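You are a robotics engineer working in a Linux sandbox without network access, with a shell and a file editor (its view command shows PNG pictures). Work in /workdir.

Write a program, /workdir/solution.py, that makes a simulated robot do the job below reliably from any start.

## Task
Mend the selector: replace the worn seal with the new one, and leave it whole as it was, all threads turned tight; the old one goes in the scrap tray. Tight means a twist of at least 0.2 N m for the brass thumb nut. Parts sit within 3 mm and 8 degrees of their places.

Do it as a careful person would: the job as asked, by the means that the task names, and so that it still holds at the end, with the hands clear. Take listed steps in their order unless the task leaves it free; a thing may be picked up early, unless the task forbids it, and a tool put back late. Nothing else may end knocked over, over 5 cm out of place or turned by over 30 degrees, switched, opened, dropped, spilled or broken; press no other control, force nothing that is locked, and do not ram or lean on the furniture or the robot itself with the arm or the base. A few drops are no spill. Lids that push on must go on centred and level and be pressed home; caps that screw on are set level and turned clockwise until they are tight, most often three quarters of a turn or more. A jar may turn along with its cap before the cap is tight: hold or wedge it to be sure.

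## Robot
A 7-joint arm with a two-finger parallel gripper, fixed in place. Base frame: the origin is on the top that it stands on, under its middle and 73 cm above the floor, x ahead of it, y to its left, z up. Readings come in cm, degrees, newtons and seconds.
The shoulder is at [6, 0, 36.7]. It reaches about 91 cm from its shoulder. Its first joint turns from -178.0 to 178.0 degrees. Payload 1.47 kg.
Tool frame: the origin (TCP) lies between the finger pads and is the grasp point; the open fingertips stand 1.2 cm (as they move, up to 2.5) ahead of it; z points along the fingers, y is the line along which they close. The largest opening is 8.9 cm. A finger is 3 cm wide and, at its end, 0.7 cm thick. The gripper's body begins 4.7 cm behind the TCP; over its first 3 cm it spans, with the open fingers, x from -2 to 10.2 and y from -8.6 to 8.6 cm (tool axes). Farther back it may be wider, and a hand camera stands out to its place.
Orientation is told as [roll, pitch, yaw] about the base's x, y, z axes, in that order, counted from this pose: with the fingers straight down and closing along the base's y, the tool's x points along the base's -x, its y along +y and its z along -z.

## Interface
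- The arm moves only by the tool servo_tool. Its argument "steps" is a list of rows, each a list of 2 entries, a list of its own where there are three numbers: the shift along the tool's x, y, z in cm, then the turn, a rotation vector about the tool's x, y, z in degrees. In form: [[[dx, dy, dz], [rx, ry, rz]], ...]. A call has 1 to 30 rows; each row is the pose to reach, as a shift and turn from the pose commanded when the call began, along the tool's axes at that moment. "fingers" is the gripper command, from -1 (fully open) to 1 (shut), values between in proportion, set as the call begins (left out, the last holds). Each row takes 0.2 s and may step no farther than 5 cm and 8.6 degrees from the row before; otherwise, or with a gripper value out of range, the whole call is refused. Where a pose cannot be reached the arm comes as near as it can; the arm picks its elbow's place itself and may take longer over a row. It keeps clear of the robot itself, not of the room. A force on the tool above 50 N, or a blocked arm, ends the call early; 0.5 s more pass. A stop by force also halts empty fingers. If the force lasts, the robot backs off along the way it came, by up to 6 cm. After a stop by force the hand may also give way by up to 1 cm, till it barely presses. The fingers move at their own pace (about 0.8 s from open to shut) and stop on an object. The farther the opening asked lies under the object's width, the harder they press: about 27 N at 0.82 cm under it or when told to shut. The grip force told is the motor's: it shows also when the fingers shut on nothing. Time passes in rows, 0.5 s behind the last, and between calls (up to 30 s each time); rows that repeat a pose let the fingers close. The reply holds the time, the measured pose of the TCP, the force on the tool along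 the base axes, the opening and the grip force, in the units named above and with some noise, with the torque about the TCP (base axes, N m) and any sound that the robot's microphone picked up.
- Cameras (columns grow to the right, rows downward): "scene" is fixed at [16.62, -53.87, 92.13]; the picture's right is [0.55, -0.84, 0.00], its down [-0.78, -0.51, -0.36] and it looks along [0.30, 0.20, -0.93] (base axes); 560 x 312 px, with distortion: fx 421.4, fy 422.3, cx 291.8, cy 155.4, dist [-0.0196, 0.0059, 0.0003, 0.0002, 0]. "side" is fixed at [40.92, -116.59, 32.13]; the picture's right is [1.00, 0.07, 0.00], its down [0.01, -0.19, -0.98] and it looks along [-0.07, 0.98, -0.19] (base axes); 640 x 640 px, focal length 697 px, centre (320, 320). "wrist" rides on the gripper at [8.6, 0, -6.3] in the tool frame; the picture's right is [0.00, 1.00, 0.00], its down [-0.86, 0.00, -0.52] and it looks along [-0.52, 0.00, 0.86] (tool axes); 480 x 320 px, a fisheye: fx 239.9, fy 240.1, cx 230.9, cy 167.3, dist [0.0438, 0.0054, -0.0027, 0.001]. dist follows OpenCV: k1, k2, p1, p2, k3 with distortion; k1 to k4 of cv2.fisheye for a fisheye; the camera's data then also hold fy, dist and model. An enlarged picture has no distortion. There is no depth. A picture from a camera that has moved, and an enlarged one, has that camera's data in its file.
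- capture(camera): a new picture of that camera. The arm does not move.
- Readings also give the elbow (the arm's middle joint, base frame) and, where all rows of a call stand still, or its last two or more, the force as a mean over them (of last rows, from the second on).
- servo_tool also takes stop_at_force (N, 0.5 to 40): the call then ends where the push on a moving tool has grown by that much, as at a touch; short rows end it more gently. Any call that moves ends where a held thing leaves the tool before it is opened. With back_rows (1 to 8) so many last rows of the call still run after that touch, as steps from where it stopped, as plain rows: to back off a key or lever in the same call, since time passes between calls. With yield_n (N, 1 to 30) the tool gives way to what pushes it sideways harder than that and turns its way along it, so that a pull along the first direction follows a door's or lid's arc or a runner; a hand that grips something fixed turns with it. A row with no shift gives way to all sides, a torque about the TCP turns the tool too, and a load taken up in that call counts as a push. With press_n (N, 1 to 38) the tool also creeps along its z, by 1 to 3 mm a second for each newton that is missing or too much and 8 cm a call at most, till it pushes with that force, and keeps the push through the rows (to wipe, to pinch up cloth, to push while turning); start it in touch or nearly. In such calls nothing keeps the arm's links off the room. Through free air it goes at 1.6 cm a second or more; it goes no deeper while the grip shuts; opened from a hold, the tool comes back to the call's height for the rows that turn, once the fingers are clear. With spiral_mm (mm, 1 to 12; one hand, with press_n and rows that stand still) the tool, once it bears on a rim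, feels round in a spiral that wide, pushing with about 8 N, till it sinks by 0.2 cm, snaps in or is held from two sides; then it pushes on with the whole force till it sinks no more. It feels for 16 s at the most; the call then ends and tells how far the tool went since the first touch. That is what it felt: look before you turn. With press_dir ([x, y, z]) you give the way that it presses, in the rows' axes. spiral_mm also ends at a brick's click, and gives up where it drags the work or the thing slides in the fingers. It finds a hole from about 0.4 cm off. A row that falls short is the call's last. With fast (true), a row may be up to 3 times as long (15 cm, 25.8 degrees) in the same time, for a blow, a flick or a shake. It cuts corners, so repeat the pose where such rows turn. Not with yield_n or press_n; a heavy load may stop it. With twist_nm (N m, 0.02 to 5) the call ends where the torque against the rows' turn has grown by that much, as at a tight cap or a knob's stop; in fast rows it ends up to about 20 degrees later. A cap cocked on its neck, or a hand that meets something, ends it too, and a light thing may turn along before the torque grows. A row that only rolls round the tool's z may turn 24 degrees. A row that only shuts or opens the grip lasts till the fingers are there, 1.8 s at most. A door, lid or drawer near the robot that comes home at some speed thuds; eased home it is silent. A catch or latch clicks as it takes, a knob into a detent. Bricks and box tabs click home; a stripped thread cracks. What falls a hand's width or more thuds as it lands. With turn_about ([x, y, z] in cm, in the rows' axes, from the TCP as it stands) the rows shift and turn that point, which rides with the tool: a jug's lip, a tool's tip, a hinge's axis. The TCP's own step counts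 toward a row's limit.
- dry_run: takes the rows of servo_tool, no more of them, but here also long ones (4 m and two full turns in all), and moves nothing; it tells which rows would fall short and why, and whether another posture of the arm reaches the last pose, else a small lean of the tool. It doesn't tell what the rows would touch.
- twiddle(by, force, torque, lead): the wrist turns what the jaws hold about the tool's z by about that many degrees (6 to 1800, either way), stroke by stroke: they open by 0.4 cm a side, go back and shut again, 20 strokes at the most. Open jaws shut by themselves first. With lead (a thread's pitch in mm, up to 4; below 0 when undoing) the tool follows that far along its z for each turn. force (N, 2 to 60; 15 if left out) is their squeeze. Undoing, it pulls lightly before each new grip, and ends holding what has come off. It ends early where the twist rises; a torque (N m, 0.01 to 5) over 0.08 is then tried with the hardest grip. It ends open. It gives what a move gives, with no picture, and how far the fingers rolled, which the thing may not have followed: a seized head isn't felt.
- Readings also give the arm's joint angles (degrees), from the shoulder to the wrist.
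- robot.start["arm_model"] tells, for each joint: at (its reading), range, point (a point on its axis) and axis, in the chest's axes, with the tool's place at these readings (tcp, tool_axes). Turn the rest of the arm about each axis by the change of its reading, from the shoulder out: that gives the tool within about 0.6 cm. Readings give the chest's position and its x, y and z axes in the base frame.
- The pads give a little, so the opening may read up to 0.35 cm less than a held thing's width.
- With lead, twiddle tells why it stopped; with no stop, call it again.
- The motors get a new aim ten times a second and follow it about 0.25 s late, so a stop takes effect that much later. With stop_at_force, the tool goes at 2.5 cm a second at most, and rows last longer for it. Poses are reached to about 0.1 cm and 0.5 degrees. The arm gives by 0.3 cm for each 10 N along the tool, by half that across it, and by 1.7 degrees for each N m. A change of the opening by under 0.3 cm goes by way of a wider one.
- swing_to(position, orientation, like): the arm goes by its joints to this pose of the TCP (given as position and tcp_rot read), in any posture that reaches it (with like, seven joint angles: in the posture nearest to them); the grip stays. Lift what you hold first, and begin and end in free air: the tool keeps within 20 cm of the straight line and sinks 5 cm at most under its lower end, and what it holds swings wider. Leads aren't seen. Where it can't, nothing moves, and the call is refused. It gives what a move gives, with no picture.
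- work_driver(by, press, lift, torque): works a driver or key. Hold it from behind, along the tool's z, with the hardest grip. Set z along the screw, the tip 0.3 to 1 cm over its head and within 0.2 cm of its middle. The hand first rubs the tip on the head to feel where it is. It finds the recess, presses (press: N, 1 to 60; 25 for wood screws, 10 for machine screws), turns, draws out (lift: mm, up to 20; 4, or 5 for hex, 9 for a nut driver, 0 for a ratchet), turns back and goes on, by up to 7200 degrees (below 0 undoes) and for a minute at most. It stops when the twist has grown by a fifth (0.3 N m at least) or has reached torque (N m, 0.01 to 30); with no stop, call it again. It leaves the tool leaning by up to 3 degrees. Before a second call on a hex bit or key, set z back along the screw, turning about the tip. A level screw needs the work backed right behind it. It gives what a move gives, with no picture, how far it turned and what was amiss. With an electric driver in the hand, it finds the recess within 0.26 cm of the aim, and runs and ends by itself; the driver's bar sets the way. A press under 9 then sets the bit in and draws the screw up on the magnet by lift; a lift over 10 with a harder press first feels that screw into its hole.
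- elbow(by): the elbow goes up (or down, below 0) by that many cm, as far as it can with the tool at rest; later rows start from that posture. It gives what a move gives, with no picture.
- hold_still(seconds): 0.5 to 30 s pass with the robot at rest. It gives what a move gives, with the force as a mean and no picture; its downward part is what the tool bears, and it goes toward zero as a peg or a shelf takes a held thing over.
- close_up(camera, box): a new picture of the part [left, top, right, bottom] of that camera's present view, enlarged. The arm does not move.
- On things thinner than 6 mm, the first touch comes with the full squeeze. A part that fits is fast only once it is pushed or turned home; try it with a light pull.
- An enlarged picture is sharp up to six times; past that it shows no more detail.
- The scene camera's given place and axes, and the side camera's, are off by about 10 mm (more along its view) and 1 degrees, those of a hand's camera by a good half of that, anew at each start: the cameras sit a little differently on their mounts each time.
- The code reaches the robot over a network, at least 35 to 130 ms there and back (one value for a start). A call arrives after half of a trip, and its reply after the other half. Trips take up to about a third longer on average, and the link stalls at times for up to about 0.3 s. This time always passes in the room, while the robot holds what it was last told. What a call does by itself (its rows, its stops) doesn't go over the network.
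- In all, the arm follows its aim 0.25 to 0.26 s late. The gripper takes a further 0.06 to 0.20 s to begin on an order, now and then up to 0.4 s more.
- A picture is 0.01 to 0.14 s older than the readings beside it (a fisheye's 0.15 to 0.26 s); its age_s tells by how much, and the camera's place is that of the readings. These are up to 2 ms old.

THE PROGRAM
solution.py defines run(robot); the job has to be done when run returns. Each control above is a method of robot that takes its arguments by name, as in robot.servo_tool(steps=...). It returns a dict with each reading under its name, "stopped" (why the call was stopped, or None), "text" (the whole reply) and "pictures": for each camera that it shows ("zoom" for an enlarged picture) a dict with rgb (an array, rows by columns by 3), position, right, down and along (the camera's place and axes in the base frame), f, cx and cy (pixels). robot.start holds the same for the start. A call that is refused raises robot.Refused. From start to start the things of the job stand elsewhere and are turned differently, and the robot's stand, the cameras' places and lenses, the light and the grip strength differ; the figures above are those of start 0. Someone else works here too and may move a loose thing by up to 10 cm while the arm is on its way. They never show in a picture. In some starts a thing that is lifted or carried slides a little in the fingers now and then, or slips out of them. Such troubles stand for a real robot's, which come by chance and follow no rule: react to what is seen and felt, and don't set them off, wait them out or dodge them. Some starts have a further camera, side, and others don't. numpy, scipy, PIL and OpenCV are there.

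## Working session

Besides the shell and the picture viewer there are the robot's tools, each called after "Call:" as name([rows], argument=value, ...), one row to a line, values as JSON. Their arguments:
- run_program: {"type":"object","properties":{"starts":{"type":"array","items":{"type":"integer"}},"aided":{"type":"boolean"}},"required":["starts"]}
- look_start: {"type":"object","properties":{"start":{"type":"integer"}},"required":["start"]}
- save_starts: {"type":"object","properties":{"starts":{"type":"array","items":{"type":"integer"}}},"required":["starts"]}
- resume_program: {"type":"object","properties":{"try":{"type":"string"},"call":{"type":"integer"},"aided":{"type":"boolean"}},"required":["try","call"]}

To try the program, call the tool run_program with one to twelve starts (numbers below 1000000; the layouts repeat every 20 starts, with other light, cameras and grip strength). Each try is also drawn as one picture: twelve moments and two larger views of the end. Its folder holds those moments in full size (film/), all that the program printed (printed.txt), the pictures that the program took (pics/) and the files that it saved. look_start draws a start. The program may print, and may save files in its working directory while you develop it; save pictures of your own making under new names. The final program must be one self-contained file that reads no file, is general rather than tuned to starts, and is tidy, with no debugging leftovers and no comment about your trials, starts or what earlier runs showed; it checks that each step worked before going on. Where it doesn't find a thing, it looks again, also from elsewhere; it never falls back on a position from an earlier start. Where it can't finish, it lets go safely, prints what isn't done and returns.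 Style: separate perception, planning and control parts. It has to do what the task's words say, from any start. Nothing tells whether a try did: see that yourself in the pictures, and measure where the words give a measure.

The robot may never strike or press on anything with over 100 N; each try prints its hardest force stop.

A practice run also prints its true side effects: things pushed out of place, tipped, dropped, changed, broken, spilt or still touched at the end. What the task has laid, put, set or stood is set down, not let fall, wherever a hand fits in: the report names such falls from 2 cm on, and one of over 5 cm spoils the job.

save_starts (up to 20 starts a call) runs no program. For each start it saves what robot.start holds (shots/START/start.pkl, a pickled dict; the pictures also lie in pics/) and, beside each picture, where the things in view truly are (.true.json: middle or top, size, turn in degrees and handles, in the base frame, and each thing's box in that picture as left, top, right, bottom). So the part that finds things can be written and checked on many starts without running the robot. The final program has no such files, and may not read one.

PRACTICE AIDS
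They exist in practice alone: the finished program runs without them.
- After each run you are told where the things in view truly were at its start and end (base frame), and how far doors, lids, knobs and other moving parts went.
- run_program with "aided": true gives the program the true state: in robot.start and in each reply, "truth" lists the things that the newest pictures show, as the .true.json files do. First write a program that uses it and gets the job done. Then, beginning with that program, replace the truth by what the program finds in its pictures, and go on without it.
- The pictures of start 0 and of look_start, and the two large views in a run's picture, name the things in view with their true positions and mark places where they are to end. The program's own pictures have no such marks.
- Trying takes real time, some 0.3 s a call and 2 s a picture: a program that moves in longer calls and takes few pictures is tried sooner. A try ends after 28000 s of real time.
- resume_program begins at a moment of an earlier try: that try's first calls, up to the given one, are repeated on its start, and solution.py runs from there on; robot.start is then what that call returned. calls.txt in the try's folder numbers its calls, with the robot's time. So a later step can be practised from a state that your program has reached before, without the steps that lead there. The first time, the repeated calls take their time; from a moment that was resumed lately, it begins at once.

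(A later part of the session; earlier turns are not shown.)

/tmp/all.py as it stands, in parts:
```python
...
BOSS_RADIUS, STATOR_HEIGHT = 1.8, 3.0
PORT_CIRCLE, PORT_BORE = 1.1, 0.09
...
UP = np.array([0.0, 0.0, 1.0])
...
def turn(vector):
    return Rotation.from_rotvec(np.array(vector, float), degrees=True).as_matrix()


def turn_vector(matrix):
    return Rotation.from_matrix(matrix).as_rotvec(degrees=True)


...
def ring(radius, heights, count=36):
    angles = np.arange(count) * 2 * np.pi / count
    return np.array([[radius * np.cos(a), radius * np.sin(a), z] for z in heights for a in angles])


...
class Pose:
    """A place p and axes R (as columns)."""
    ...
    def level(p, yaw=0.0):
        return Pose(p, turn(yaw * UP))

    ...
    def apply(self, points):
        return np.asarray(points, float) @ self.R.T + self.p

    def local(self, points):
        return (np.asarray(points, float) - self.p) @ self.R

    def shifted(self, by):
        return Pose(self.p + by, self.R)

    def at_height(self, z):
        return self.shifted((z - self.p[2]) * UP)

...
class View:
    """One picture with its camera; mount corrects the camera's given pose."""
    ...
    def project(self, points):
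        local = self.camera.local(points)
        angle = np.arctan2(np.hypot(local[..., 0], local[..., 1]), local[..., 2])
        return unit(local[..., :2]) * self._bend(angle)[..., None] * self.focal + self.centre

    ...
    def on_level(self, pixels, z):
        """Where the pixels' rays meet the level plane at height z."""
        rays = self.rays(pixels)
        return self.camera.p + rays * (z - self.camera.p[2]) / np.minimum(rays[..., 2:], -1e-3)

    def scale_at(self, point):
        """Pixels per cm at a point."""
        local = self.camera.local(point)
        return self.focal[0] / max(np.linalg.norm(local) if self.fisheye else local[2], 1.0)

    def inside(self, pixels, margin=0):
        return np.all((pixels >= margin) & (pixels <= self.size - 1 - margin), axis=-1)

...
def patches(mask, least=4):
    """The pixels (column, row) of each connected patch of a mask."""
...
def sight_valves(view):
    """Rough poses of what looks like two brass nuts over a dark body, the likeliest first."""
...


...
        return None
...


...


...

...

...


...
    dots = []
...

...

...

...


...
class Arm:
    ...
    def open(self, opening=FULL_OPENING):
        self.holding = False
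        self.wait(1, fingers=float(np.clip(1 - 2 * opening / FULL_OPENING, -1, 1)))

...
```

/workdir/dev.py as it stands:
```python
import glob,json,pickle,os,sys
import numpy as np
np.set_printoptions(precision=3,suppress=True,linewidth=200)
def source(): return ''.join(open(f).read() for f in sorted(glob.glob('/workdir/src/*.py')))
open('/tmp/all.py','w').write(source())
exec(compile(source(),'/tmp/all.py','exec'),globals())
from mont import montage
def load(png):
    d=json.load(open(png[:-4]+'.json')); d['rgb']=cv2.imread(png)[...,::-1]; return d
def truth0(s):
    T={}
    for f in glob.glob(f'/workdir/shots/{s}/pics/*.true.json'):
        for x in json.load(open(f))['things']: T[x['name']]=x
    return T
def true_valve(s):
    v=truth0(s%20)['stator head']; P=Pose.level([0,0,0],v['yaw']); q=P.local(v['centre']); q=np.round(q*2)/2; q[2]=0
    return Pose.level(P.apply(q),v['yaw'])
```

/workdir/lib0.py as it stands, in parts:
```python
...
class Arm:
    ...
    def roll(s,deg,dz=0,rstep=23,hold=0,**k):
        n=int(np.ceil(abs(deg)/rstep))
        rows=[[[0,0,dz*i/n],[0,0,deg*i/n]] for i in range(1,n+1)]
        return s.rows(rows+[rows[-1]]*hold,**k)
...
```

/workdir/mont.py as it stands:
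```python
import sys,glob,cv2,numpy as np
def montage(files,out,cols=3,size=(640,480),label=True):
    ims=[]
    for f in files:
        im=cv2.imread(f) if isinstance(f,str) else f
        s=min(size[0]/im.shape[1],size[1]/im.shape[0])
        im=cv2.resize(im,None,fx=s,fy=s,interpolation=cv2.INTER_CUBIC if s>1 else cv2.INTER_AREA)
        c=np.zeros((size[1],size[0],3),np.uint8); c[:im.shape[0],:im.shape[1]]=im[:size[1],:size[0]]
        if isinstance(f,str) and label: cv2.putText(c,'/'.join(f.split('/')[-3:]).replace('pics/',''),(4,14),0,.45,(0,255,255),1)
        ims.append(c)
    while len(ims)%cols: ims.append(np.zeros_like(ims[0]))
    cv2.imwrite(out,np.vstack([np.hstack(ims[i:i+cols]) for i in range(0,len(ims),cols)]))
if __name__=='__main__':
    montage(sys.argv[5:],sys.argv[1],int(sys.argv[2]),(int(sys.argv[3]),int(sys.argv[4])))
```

Call:
run_program(starts=[4,8,10,33,36,20], aided=true)

```text
start 4: the program ran to its end; ended at 27 s after 26 calls; force stops 0; side effects: none; picture: runs/012_start4/film.png
truly, at the start (base frame, cm): new seal middle [47.7, -28.4, 0.6], turned -164.0 degrees; stator head middle [44.9, -35.7, 8.0], turned -45.0 degrees; brass thumb nut middle [40.8, -31.6, 8.1], turned -45.0 degrees; brass thumb nut middle [49.0, -39.8, 8.1], turned -45.0 degrees; worn seal middle [44.9, -35.7, 5.9], turned -45.0 degrees; scrap tray top [55.8, -47.8, 0.4], turned 47.0 degrees; leaflet middle [55.3, -11.0, 13.3], turned -36.0 degrees
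truly, at the end (base frame, cm): new seal middle [47.7, -28.4, 0.6], turned -164.0 degrees; stator head middle [44.9, -35.7, 8.0], turned -45.0 degrees; brass thumb nut middle [40.8, -31.6, 8.1], turned -45.0 degrees; brass thumb nut middle [49.0, -39.8, 8.1], turned -45.0 degrees; worn seal middle [44.9, -35.7, 5.9], turned -45.0 degrees; scrap tray top [55.8, -47.8, 0.4], turned 47.0 degrees; leaflet middle [55.3, -11.0, 13.3], turned -36.0 degrees; scrap tray middle [55.8, -47.8, 1.4], turned 47.0 degrees; pipette tip middle [15.9, 7.4, 3.0], turned -45.0 degrees; pipette tip middle [18.7, 10.3, 3.0], turned -45.0 degrees

start 8: the program ran to its end; ended at 29 s after 26 calls; force stops 0; side effects: none; picture: runs/012_start8/film.png
truly, at the start (base frame, cm): new seal middle [4.4, -42.4, 0.6], turned -92.0 degrees; stator head middle [11.5, -42.0, 8.0], turned -90.0 degrees; brass thumb nut middle [11.5, -36.2, 8.1], turned -90.0 degrees; brass thumb nut middle [11.5, -47.8, 8.1], turned -90.0 degrees; worn seal middle [11.5, -42.0, 5.9], turned -90.0 degrees; scrap tray top [2.4, -60.9, 0.4], turned -87.0 degrees
truly, at the end (base frame, cm): new seal middle [4.4, -42.4, 0.6], turned -92.0 degrees; stator head middle [11.5, -42.0, 8.0], turned -90.0 degrees; brass thumb nut middle [11.5, -36.2, 8.1], turned -90.0 degrees; brass thumb nut middle [11.5, -47.8, 8.1], turned -90.0 degrees; worn seal middle [11.5, -42.0, 5.9], turned -90.0 degrees; scrap tray top [2.4, -60.9, 0.4], turned -87.0 degrees; scrap tray middle [2.4, -60.9, 1.4], turned -87.0 degrees; leaflet middle [43.4, -48.5, 13.3], turned -103.0 degrees

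start 10: the program ran to its end; ended at 28 s after 26 calls; force stops 0; side effects: none; picture: runs/012_start10/film.png
truly, at the start (base frame, cm): new seal middle [41.0, -35.2, 0.6], turned -133.0 degrees; stator head middle [44.9, -28.6, 8.0], turned -45.0 degrees; brass thumb nut middle [40.8, -24.5, 8.1], turned -45.0 degrees; brass thumb nut middle [49.0, -32.7, 8.1], turned -45.0 degrees; worn seal middle [44.9, -28.6, 5.9], turned -45.0 degrees; scrap tray top [67.5, -36.1, 0.4], turned -49.0 degrees
truly, at the end (base frame, cm): new seal middle [41.0, -35.2, 0.6], turned -133.0 degrees; stator head middle [44.9, -28.6, 8.0], turned -45.0 degrees; brass thumb nut middle [40.8, -24.5, 8.1], turned -45.0 degrees; brass thumb nut middle [49.0, -32.7, 8.1], turned -45.0 degrees; worn seal middle [44.9, -28.6, 5.9], turned -45.0 degrees; scrap tray top [67.5, -36.1, 0.4], turned -49.0 degrees; leaflet middle [56.5, -5.9, 13.3], turned -47.0 degrees; scrap tray middle [67.5, -36.1, 1.4], turned -49.0 degrees

start 33: the program ran to its end; ended at 28 s after 26 calls; force stops 0; side effects: none; picture: runs/012_start33/film.png
truly, at the start (base frame, cm): new seal middle [42.5, -39.5, 0.6], turned 74.0 degrees; stator head middle [44.9, -28.6, 8.0], turned -45.0 degrees; brass thumb nut middle [40.8, -24.5, 8.1], turned -45.0 degrees; brass thumb nut middle [49.0, -32.7, 8.1], turned -45.0 degrees; worn seal middle [44.9, -28.6, 5.9], turned -45.0 degrees; scrap tray top [53.8, -42.4, 0.4], turned 40.0 degrees; scrap tray middle [53.8, -42.4, 1.4], turned 40.0 degrees; leaflet middle [71.0, -10.9, 13.3], turned -25.0 degrees
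truly, at the end (base frame, cm): new seal middle [42.5, -39.5, 0.6], turned 74.0 degrees; stator head middle [44.9, -28.6, 8.0], turned -45.0 degrees; brass thumb nut middle [40.8, -24.5, 8.1], turned -45.0 degrees; brass thumb nut middle [49.0, -32.7, 8.1], turned -45.0 degrees; worn seal middle [44.9, -28.6, 5.9], turned -45.0 degrees; scrap tray top [53.8, -42.4, 0.4], turned 40.0 degrees; scrap tray middle [53.8, -42.4, 1.4], turned 40.0 degrees; leaflet middle [71.0, -10.9, 13.3], turned -25.0 degrees

start 36: the program ran to its end; ended at 27 s after 26 calls; force stops 0; side effects: none; picture: runs/012_start36/film.png
truly, at the start (base frame, cm): new seal middle [42.1, -34.0, 0.6], turned 145.0 degrees; stator head middle [44.9, -28.6, 8.0], turned -45.0 degrees; brass thumb nut middle [40.8, -24.5, 8.1], turned -45.0 degrees; brass thumb nut middle [49.0, -32.7, 8.1], turned -45.0 degrees; worn seal middle [44.9, -28.6, 5.9], turned -45.0 degrees; scrap tray top [57.4, -45.2, 0.4], turned -10.0 degrees
truly, at the end (base frame, cm): new seal middle [42.1, -34.0, 0.6], turned 145.0 degrees; stator head middle [44.9, -28.6, 8.0], turned -45.0 degrees; brass thumb nut middle [40.8, -24.5, 8.1], turned -45.0 degrees; brass thumb nut middle [49.0, -32.7, 8.1], turned -45.0 degrees; worn seal middle [44.9, -28.6, 5.9], turned -45.0 degrees; scrap tray top [57.4, -45.2, 0.4], turned -10.0 degrees; leaflet middle [59.5, -9.9, 13.3], turned -49.0 degrees; scrap tray middle [57.4, -45.2, 1.4], turned -10.0 degrees

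start 20: the program ran to its end; ended at 28 s after 26 calls; force stops 0; side effects: none; picture: runs/012_start20/film.png
truly, at the start (base frame, cm): new seal middle [27.9, -24.9, 0.6], turned 105.0 degrees; stator head middle [44.9, -35.7, 8.0], turned -45.0 degrees; brass thumb nut middle [40.8, -31.6, 8.1], turned -45.0 degrees; brass thumb nut middle [49.0, -39.8, 8.1], turned -45.0 degrees; worn seal middle [44.9, -35.7, 5.9], turned -45.0 degrees; scrap tray top [53.5, -49.3, 0.4], turned -7.0 degrees; leaflet middle [64.4, -20.2, 13.3], turned -55.0 degrees; scrap tray middle [53.5, -49.3, 1.4], turned -7.0 degrees
truly, at the end (base frame, cm): new seal middle [27.9, -24.9, 0.6], turned 105.0 degrees; stator head middle [44.9, -35.7, 8.0], turned -45.0 degrees; brass thumb nut middle [40.8, -31.6, 8.1], turned -45.0 degrees; brass thumb nut middle [49.0, -39.8, 8.1], turned -45.0 degrees; worn seal middle [44.9, -35.7, 5.9], turned -45.0 degrees; scrap tray top [53.5, -49.3, 0.4], turned -7.0 degrees; pipette tip middle [15.9, 7.4, 3.0], turned -45.0 degrees; pipette tip middle [18.7, 10.3, 3.0], turned -45.0 degrees; reagent tube middle [21.6, 13.1, 3.2], turned -45.0 degrees; reagent tube middle [24.4, 15.9, 3.2], turned -45.0 degrees; cold module middle [9.8, 12.9, 2.1], turned -40.0 degrees; filter cartridge middle [27.2, 18.7, 3.5], turned -45.0 degrees; leaflet middle [64.4, -20.2, 13.3], turned -55.0 degrees; filter module middle [16.7, 19.7, 2.1], turned -42.0 degrees; filter cartridge middle [30.1, 21.6, 3.5], turned -45.0 degrees; scrap tray middle [53.5, -49.3, 1.4], turned -7.0 degrees
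```

```bash
cd /workdir; cat > src/c_fit.py <<'E'
def disc(diameter):
    size = 2 * int(diameter / 2) + 1
    return cv2.getStructuringElement(cv2.MORPH_ELLIPSE, (size, size))


def dark_marks(view, width):
    """How much darker than its surroundings (0 to 1) each pixel of a narrow mark is."""
    return 1 - view.grey / (cv2.morphologyEx(view.grey, cv2.MORPH_CLOSE, disc(width)) + 1)


def outline(view, mask, point, radius, count=120):
    """Rim pixels of the mask's largest patch near a point, or None."""
    scale, middle = view.scale_at(point), view.project(point)
    mask = cv2.morphologyEx(mask.astype(np.uint8), cv2.MORPH_CLOSE, disc(0.15 * scale))
    mask = cv2.morphologyEx(ndimage.binary_fill_holes(mask).astype(np.uint8), cv2.MORPH_OPEN,
                            disc(0.25 * scale))
    rims = [rim[:, 0] for rim in cv2.findContours(mask, cv2.RETR_EXTERNAL, cv2.CHAIN_APPROX_NONE)[0]
            if cv2.contourArea(rim) > 1.2 * scale ** 2]
    rims = [rim for rim in rims if np.linalg.norm(rim.mean(axis=0) - middle) < radius * scale]
    if not rims:
        return None
    rim = max(rims, key=cv2.contourArea)
    rim = rim[view.inside(rim, 2)]
    return rim[np.linspace(0, len(rim) - 1, count).astype(int)].astype(float) if len(rim) > 30 else None


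COMPASS = ring(1.0, [0], 90)[:, :2]


def outside_of(view, pixels, solids):
    """How far (cm) the pixels lie outside the silhouette of convex solids, given by their corners."""
    reach = pixels @ COMPASS.T
    gaps = [(reach - (view.project(solid) @ COMPASS.T).max(axis=0)).max(axis=1) for solid in solids]
    return np.min(gaps, axis=0) / view.scale_at(solids[0].mean(axis=0))


def fit_pose(errors, guess, shifts, turns, tolerance=0.02):
    """Shifts and turns a pose along the given directions till errors(pose) are least."""
    shifts, turns = np.reshape(shifts, (-1, 3)), np.reshape(turns, (-1, 3))

    def pose(x):
        turned = guess.turned(np.degrees(x[len(shifts):] - 1) @ turns, guess.apply(UP))
        return turned.shifted((x[:len(shifts)] - 1) @ shifts)

    x = np.ones(len(shifts) + len(turns))
    for scale in (8 * tolerance, tolerance):
        x = least_squares(lambda x: errors(pose(x)), x, loss="cauchy", f_scale=scale, diff_step=1e-3,
                          xtol=2e-4, ftol=1e-4, max_nfev=25).x
    return pose(x)


PORTS = ring(PORT_CIRCLE, [STATOR_HEIGHT], 6)


def port_bores(view, point):
    """Pixels of the stator's six port bores, counterclockwise as seen, or None."""
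    scale = view.scale_at(point)
    depth = dark_marks(view, 0.32 * scale)
    tan = (view.hue > 18) & (view.hue < 62) & (view.saturation > 0.17) & (view.saturation < 0.7)
    around = np.rint(ring(0.19 * scale, [0], 12)[:, :2]).astype(int)
    dots = []
    for pixels in patches(depth > 0.3, least=max(2, 0.008 * scale ** 2)):
        weights = depth[pixels[:, 1], pixels[:, 0]]
        middle = np.average(pixels, axis=0, weights=weights - 0.25)
        rim = np.rint(middle).astype(int) + around
        if np.ptp(pixels, axis=0).max() < 0.3 * scale and view.inside(rim).all():
            if tan[rim[:, 1], rim[:, 0]].mean() > 0.8:
                dots.append((-weights.sum(), *middle))
    dots = np.array(sorted(dots)[:18]).reshape(-1, 3)[:, 1:]
    best, least = None, 0.35 * scale
    for three in combinations(range(len(dots)), 3):
        middle = dots[list(three)].mean(axis=0)
        spokes = dots[list(three)] - middle
        if not 0.75 < np.linalg.norm(spokes, axis=1).max() / (PORT_CIRCLE * scale) < 1.45:
            continue
        gaps = np.linalg.norm((middle - spokes)[:, None] - dots, axis=2)
        six = set(three) | set(gaps.argmin(axis=1))
        if len(six) == 6 and gaps.min(axis=1).max() < least:
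            best, least = dots[list(six)], gaps.min(axis=1).max()
    if best is None:
        return None
    spokes = best - best.mean(axis=0)
    return best[np.argsort(-np.arctan2(spokes[:, 1], spokes[:, 0]))]


def port_errors(view, bores, pose):
    shown = view.project(pose.apply(PORTS))
    gaps = min((np.roll(bores, k, axis=0) - shown for k in range(6)), key=np.linalg.norm)
    return gaps.ravel() / view.scale_at(pose.p)


def calibrate(views, stator):
    """From views of the seated stator: the wrist camera's mount, the stator's pose, the misfit."""
    seen = [(view, port_bores(view, stator.apply(STATOR_HEIGHT * UP))) for view in views]
    seen = [(view, bores) for view, bores in seen if bores is not None]
    if len(seen) < 5:
        return Pose(), stator, np.inf

    def poses(x):
        return Pose(x[:3], turn(x[3:6])), Pose.level(stator.p + [x[6], x[7], 0], stator.yaw + x[8])

    def errors(x):
        mount, pose = poses(x)
        for view in views:
            view.camera = view.given @ mount
        return np.concatenate([port_errors(view, bores, pose) for view, bores in seen] + [0.01 * x[:6]])

    x = np.zeros(9)
    for scale in (0.3, 0.02):
        x = least_squares(errors, x, loss="cauchy", f_scale=scale).x
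    return (*poses(x), float(np.percentile(np.abs(errors(x)), 75)))


E
cat > t_cal.py <<'E'
from dev import *
import re
def runs():
    for f in sorted(glob.glob('runs/01[12]*/data.pkl')):
        s=int(re.search(r'start(\d+)',f)[1]); log,T=pickle.load(open(f,'rb'))
        valve=[x for l in log[:3] for x in sight_valves(View(l[1]))][0]
        views=[View(l[1]) for l in log if l[0]=='cal']
        m,p,e=calibrate(views,valve.at_height(6.5))
        yield s,log,T,views,m,p,e
if __name__=='__main__':
  for s,log,T,views,m,p,e in runs():
    tv=true_valve(s)
    B=[port_bores(v,p.apply(3*UP)) for v in views]
    r=[np.linalg.norm(p.local(v.on_level(b,9.5))[:,:2],axis=1).mean() if b is not None else 0 for v,b in zip(views,B)]
    print(s,m.p,turn_vector(m.R),'err',tv.local(p.p)[:2],round(p.yaw-tv.yaw,2),round(e,4),np.array(r))
E
python3 t_cal.py
```

```text
2 [0.046 0.554 0.313] [ 0.216  0.185 -0.037] err [-0.044  0.098] -0.05 0.0031 [1.102 1.102 1.101 1.104 1.101]
5 [-0.35  -0.613  0.769] [ 0.479 -0.394 -0.018] err [ 0.075 -0.063] -0.01 0.0108 [1.094 1.092 1.097 1.091 1.094]
10 [0. 0. 0.] [0. 0. 0.] err [0.107 0.776] 1.51 inf [0.    0.    1.139 0.986 1.267]
20 [-0.028  0.022  0.202] [ 0.41  -0.551 -0.1  ] err [-0.098 -0.038] -0.16 0.0093 [1.094 1.101 1.099 1.1   1.099]
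33 [-0.929  0.55  -0.886] [ 0.249 -0.067  0.431] err [0.002 0.12 ] -0.05 0.0047 [0.971 1.096 1.098 1.101 1.096]
36 [-0.31  -0.024 -0.529] [-0.064 -0.635  0.326] err [ 0.048 -0.074] -0.06 0.0117 [1.098 1.089 1.095 1.087 1.098]
4 [ 0.607 -0.106 -2.486] [ 0.224 -0.385  0.001] err [-0.073 -0.023] 0.02 0.0066 [1.1   1.095 1.098 1.097 1.1  ]
8 [-0.012  0.11  -0.764] [-0.469 -0.287  0.153] err [-0.127  0.038] 0.03 0.0066 [1.1   1.096 1.098 1.094 1.098]
```

```bash
cd /workdir; cat > /tmp/a.py <<'E'
import sys; sys.path.insert(0,'/workdir')
from t_cal import *
ims=[]
for s,log,T,views,m,p,e in runs():
    B=[port_bores(v,p.apply(3*UP)) for v in views]
    print(s,*[p.local(v.on_level(b,9.5))[:,:2].mean(0) if b is not None else 0 for v,b in zip(views,B)])
    if s in (10,33):
        for v,b in list(zip(views,B))[:3]:
            im=v.rgb[...,::-1].copy(); c=v.project(p.apply(3*UP)).astype(int)
            if b is not None:
                for q in b: im[int(round(q[1])),int(round(q[0]))]=(0,255,0)
            ims.append(im[max(0,c[1]-90):c[1]+90,c[0]-90:c[0]+90])
montage(ims,'v/a.png',6,(300,300))
E
python3 /tmp/a.py
```

```text
2 [ 0.001 -0.   ] [0.001 0.001] [-0.001  0.   ] [-0.001  0.002] [ 0.001 -0.004]
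5 [-0.007 -0.008] [0.005 0.002] [0.005 0.001] [ 0.005 -0.   ] [-0.009  0.011]
10 0 0 [-0.259 -0.785] [-0.657 -0.134] [-0.048 -1.06 ]
20 [-0.019  0.004] [ 0.014 -0.003] [-0.002 -0.001] [0.007 0.002] [-0.005  0.006]
33 [-0.15   0.191] [-0.001  0.   ] [-0. -0.] [ 0.001 -0.001] [-0.     0.003]
36 [ 0.034 -0.03 ] [-0.009  0.005] [0.007 0.001] [-0.003 -0.004] [-0.002  0.003]
4 [ 0.008 -0.002] [-0.049  0.002] [0.001 0.001] [-0.004 -0.002] [ 0.003 -0.002]
8 [-0.001 -0.009] [0.002 0.004] [0.004 0.   ] [0.001 0.002] [-0.006  0.002]
```

View /workdir/v/a.png

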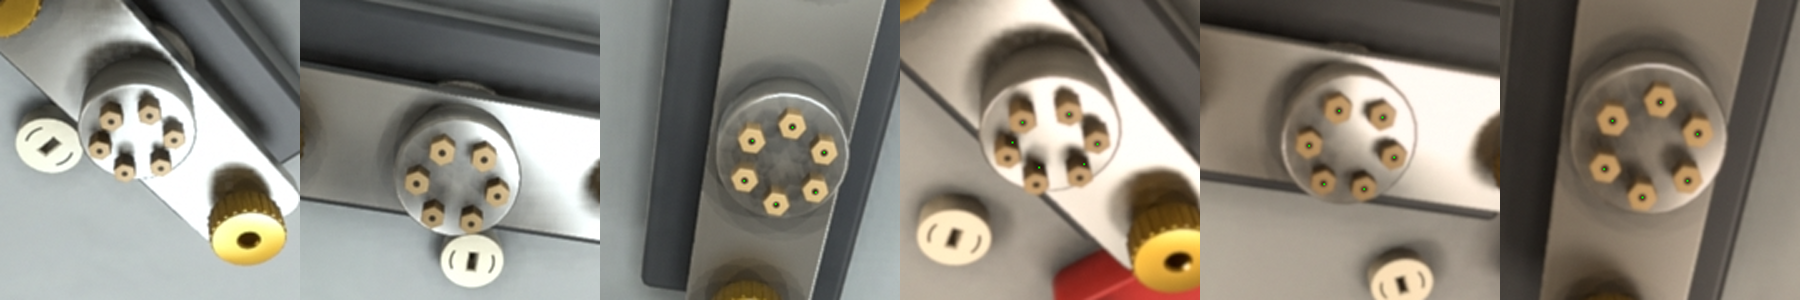

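```bash
cd /workdir && ls && cat src/a_head.py src/b_view.py
```

```text
dbg_gather.py
dev.py
lib0.py
mont.py
pics
runs
shots
solution.py
src
start0
t_cal.py
t_coarse.py
v
"""Replace the worn seal of the selector valve.

The program has four parts: perception (pictures to poses), planning (poses to
grasps, places and paths), control (moves of the arm) and the job, which runs
the steps and checks each one. Lengths are in cm, angles in degrees.
"""
from dataclasses import dataclass
from itertools import combinations

import cv2
import numpy as np
from scipy import ndimage
from scipy.optimize import least_squares
from scipy.spatial.transform import Rotation

# ============================================================================
# Sizes of the things. A part's frame is in the middle of its underside.
# ============================================================================

BODY_SIZE = (15.0, 6.4, 4.5)
STUD_X, STUD_TOP = 5.8, 8.35
ROTOR_TOP, PLATE_SEAT, NUT_SEAT = 5.3, 6.5, 7.3
THREAD_PITCH, THREAD_LENGTH = 0.1, 0.62

NUT_RADIUS, NUT_HEIGHT = 1.25, 1.6
COLLAR_RADIUS, COLLAR_HEIGHT = 0.7, 0.6
SEAL_RADIUS, SEAL_HEIGHT = 1.6, 1.2
GROOVE_RADIUS, GROOVE_WIDTH, GROOVE_SPAN = 1.12, 0.16, 60.0
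PLATE_SIZE, HOLE_RADIUS = (14.4, 4.0, 0.8), 0.45
BOSS_RADIUS, STATOR_HEIGHT = 1.8, 3.0
PORT_CIRCLE, PORT_BORE = 1.1, 0.09
TRAY_SIZE, TRAY_WALL, TRAY_FLOOR = (11.0, 9.0, 2.8), 0.5, 0.4

UP = np.array([0.0, 0.0, 1.0])


class Trouble(Exception):
    """A step did not work."""


class Dropped(Trouble):
    """The held part has left the fingers."""


# ============================================================================
# Geometry
# ============================================================================

def wrap(angle, period=360.0):
    return (angle + period / 2) % period - period / 2


def unit(vectors):
    vectors = np.asarray(vectors, float)
    return vectors / np.maximum(np.linalg.norm(vectors, axis=-1, keepdims=True), 1e-12)


def heading(vector):
    return float(np.degrees(np.arctan2(vector[1], vector[0])))


def direction(angle):
    return np.array([np.cos(np.radians(angle)), np.sin(np.radians(angle)), 0.0])


def turn(vector):
    return Rotation.from_rotvec(np.array(vector, float), degrees=True).as_matrix()


def turn_vector(matrix):
    return Rotation.from_matrix(matrix).as_rotvec(degrees=True)


def turn_between(a, b):
    """The shortest rotation vector that takes unit vector a to b."""
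    axis = np.cross(a, b)
    angle = np.degrees(np.arctan2(np.linalg.norm(axis), np.dot(a, b)))
    return angle * unit(axis if np.linalg.norm(axis) > 1e-9 else np.cross(a, [1.0, 0.0, 0.0]))


def flat_distance(a, b):
    return float(np.hypot(a[0] - b[0], a[1] - b[1]))


def ring(radius, heights, count=36):
    angles = np.arange(count) * 2 * np.pi / count
    return np.array([[radius * np.cos(a), radius * np.sin(a), z] for z in heights for a in angles])


def lattice(xs, ys, zs):
    return np.array([[x, y, z] for x in xs for y in ys for z in zs], float)


class Pose:
    """A place p and axes R (as columns)."""

    def __init__(self, p=(0, 0, 0), R=None):
        self.p = np.array(p, float)
        self.R = np.eye(3) if R is None else np.array(R, float)

    @staticmethod
    def level(p, yaw=0.0):
        return Pose(p, turn(yaw * UP))

    def __matmul__(self, other):
        return Pose(self.apply(other.p), self.R @ other.R)

    def inverse(self):
        return Pose(-self.R.T @ self.p, self.R.T)

    def apply(self, points):
        return np.asarray(points, float) @ self.R.T + self.p

    def local(self, points):
        return (np.asarray(points, float) - self.p) @ self.R

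    def shifted(self, by):
        return Pose(self.p + by, self.R)

    def at_height(self, z):
        return self.shifted((z - self.p[2]) * UP)

    def turned(self, vector, about):
        R = turn(vector)
        return Pose(about + R @ (self.p - about), R @ self.R)

    @property
    def axis(self):
        return self.R[:, 2]

    @property
    def yaw(self):
        return heading(self.R[:, 0])

    @property
    def tilt(self):
        return float(np.degrees(np.arccos(np.clip(self.R[2, 2], -1, 1))))


# ============================================================================
# Perception
# ============================================================================

class View:
    """One picture with its camera; mount corrects the camera's given pose."""

    def __init__(self, picture, mount=None):
        self.rgb = np.ascontiguousarray(picture["rgb"], np.uint8)
        axes = np.column_stack([picture[name] for name in ("right", "down", "along")])
        self.given = Pose(picture["position"], Rotation.from_matrix(axes).as_matrix())
        self.camera = self.given if mount is None else self.given @ mount
        self.focal = np.array([picture["f"], picture.get("fy", picture["f"])], float)
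        self.centre = np.array([picture["cx"], picture["cy"]], float)
        self.size = np.array(self.rgb.shape[1::-1])
        self.fisheye = picture.get("model") == "fisheye"
        self.dist = np.array(picture.get("dist", np.zeros(5)), float)
        self.smooth = cv2.GaussianBlur(self.rgb.astype(np.float32), (0, 0), 0.8)
        hue, self.saturation, self.value = cv2.split(cv2.cvtColor(self.smooth, cv2.COLOR_RGB2HSV))
        self.hue = wrap(hue)
        self.grey = self.smooth.mean(axis=2)

    def _bend(self, angle):
        """Distance from the picture's centre, in focal lengths, of a ray at this angle."""
        k = self.dist
        if self.fisheye:
            return angle * np.polyval([k[3], k[2], k[1], k[0], 1], angle ** 2)
        r = np.tan(np.minimum(angle, 1.4))
        return r * np.polyval([k[1], k[0], 1], np.minimum(r, 1.2) ** 2)

    def project(self, points):
        local = self.camera.local(points)
        angle = np.arctan2(np.hypot(local[..., 0], local[..., 1]), local[..., 2])
        return unit(local[..., :2]) * self._bend(angle)[..., None] * self.focal + self.centre

    def rays(self, pixels):
        flat = (np.asarray(pixels, float) - self.centre) / self.focal
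        angles = np.linspace(0, 1.4, 1400)
        angle = np.interp(np.linalg.norm(flat, axis=-1, keepdims=True), self._bend(angles), angles)
        return np.concatenate([unit(flat) * np.sin(angle), np.cos(angle)], axis=-1) @ self.camera.R.T

    def on_level(self, pixels, z):
        """Where the pixels' rays meet the level plane at height z."""
        rays = self.rays(pixels)
        return self.camera.p + rays * (z - self.camera.p[2]) / np.minimum(rays[..., 2:], -1e-3)

    def scale_at(self, point):
        """Pixels per cm at a point."""
        local = self.camera.local(point)
        return self.focal[0] / max(np.linalg.norm(local) if self.fisheye else local[2], 1.0)

    def inside(self, pixels, margin=0):
        return np.all((pixels >= margin) & (pixels <= self.size - 1 - margin), axis=-1)

    def sample(self, image, points, outside=np.nan):
        """The image's values where the points show."""
        pixels = np.rint(self.project(points)).astype(int)
        seen = self.inside(pixels)
        pixels = np.clip(pixels, 0, self.size - 1)
        values = image[pixels[..., 1], pixels[..., 0]].astype(float)
        values[~seen] = outside
        return values


def brass_mask(view):
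    return (view.hue > 27) & (view.hue < 62) & (view.saturation > 0.62) & (view.value > 25)


def brown_mask(view):
    return (view.hue > 11) & (view.hue < 30) & (view.saturation > 0.42) & (view.value > 25)


def red_mask(view):
    return (np.abs(view.hue) < 11) & (view.saturation > 0.45) & (view.value > 35)


def patches(mask, least=4):
    """The pixels (column, row) of each connected patch of a mask."""
    labels, _ = ndimage.label(mask)
    for number, box in enumerate(ndimage.find_objects(labels), 1):
        rows, columns = np.nonzero(labels[box] == number)
        if len(rows) >= least:
            yield np.column_stack([columns + box[1].start, rows + box[0].start])


def spots(view, mask, z, smallest, largest):
    """Places, taken to be at height z, of the patches whose diameter is in the given range."""
    found = []
    for pixels in patches(ndimage.binary_fill_holes(mask)):
        place = view.on_level(pixels.mean(axis=0), z)
        if smallest < 2 * np.sqrt(len(pixels) / np.pi) / view.scale_at(place) < largest:
            found.append(place)
    return found


def sight_valves(view):
    """Rough poses of what looks like two brass nuts over a dark body, the likeliest first."""
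    brassy = (view.hue > 24) & (view.hue < 62) & (view.saturation > 0.52) & (view.value > 40)
    nuts = spots(view, brassy, NUT_SEAT + 1.2, 1.2, 3.8)
    body = lattice(np.linspace(-6.5, 6.5, 9), (-2.8, 2.8), (1.5, 4.0))
    around = lattice(np.linspace(-12, 12, 9), (-9, 9), (0,))
    rated = []
    for a, b in combinations(nuts, 2):
        error = abs(flat_distance(a, b) - 2 * STUD_X)
        if error > 1.5:
            continue
        middle = (a + b) / 2 * [1, 1, 0]
        pose = Pose.level(middle, heading((b - a) * np.sign(np.dot(b - a, middle) + 1e-9)))
        shade = np.percentile(view.sample(view.grey, pose.apply(body), 255), 30)
        shade /= np.median(view.sample(view.grey, pose.apply(around), 128)) + 1
        if shade < 0.75:
            rated.append((error + shade, pose))
    return [pose for _, pose in sorted(rated, key=lambda entry: entry[0])]
```

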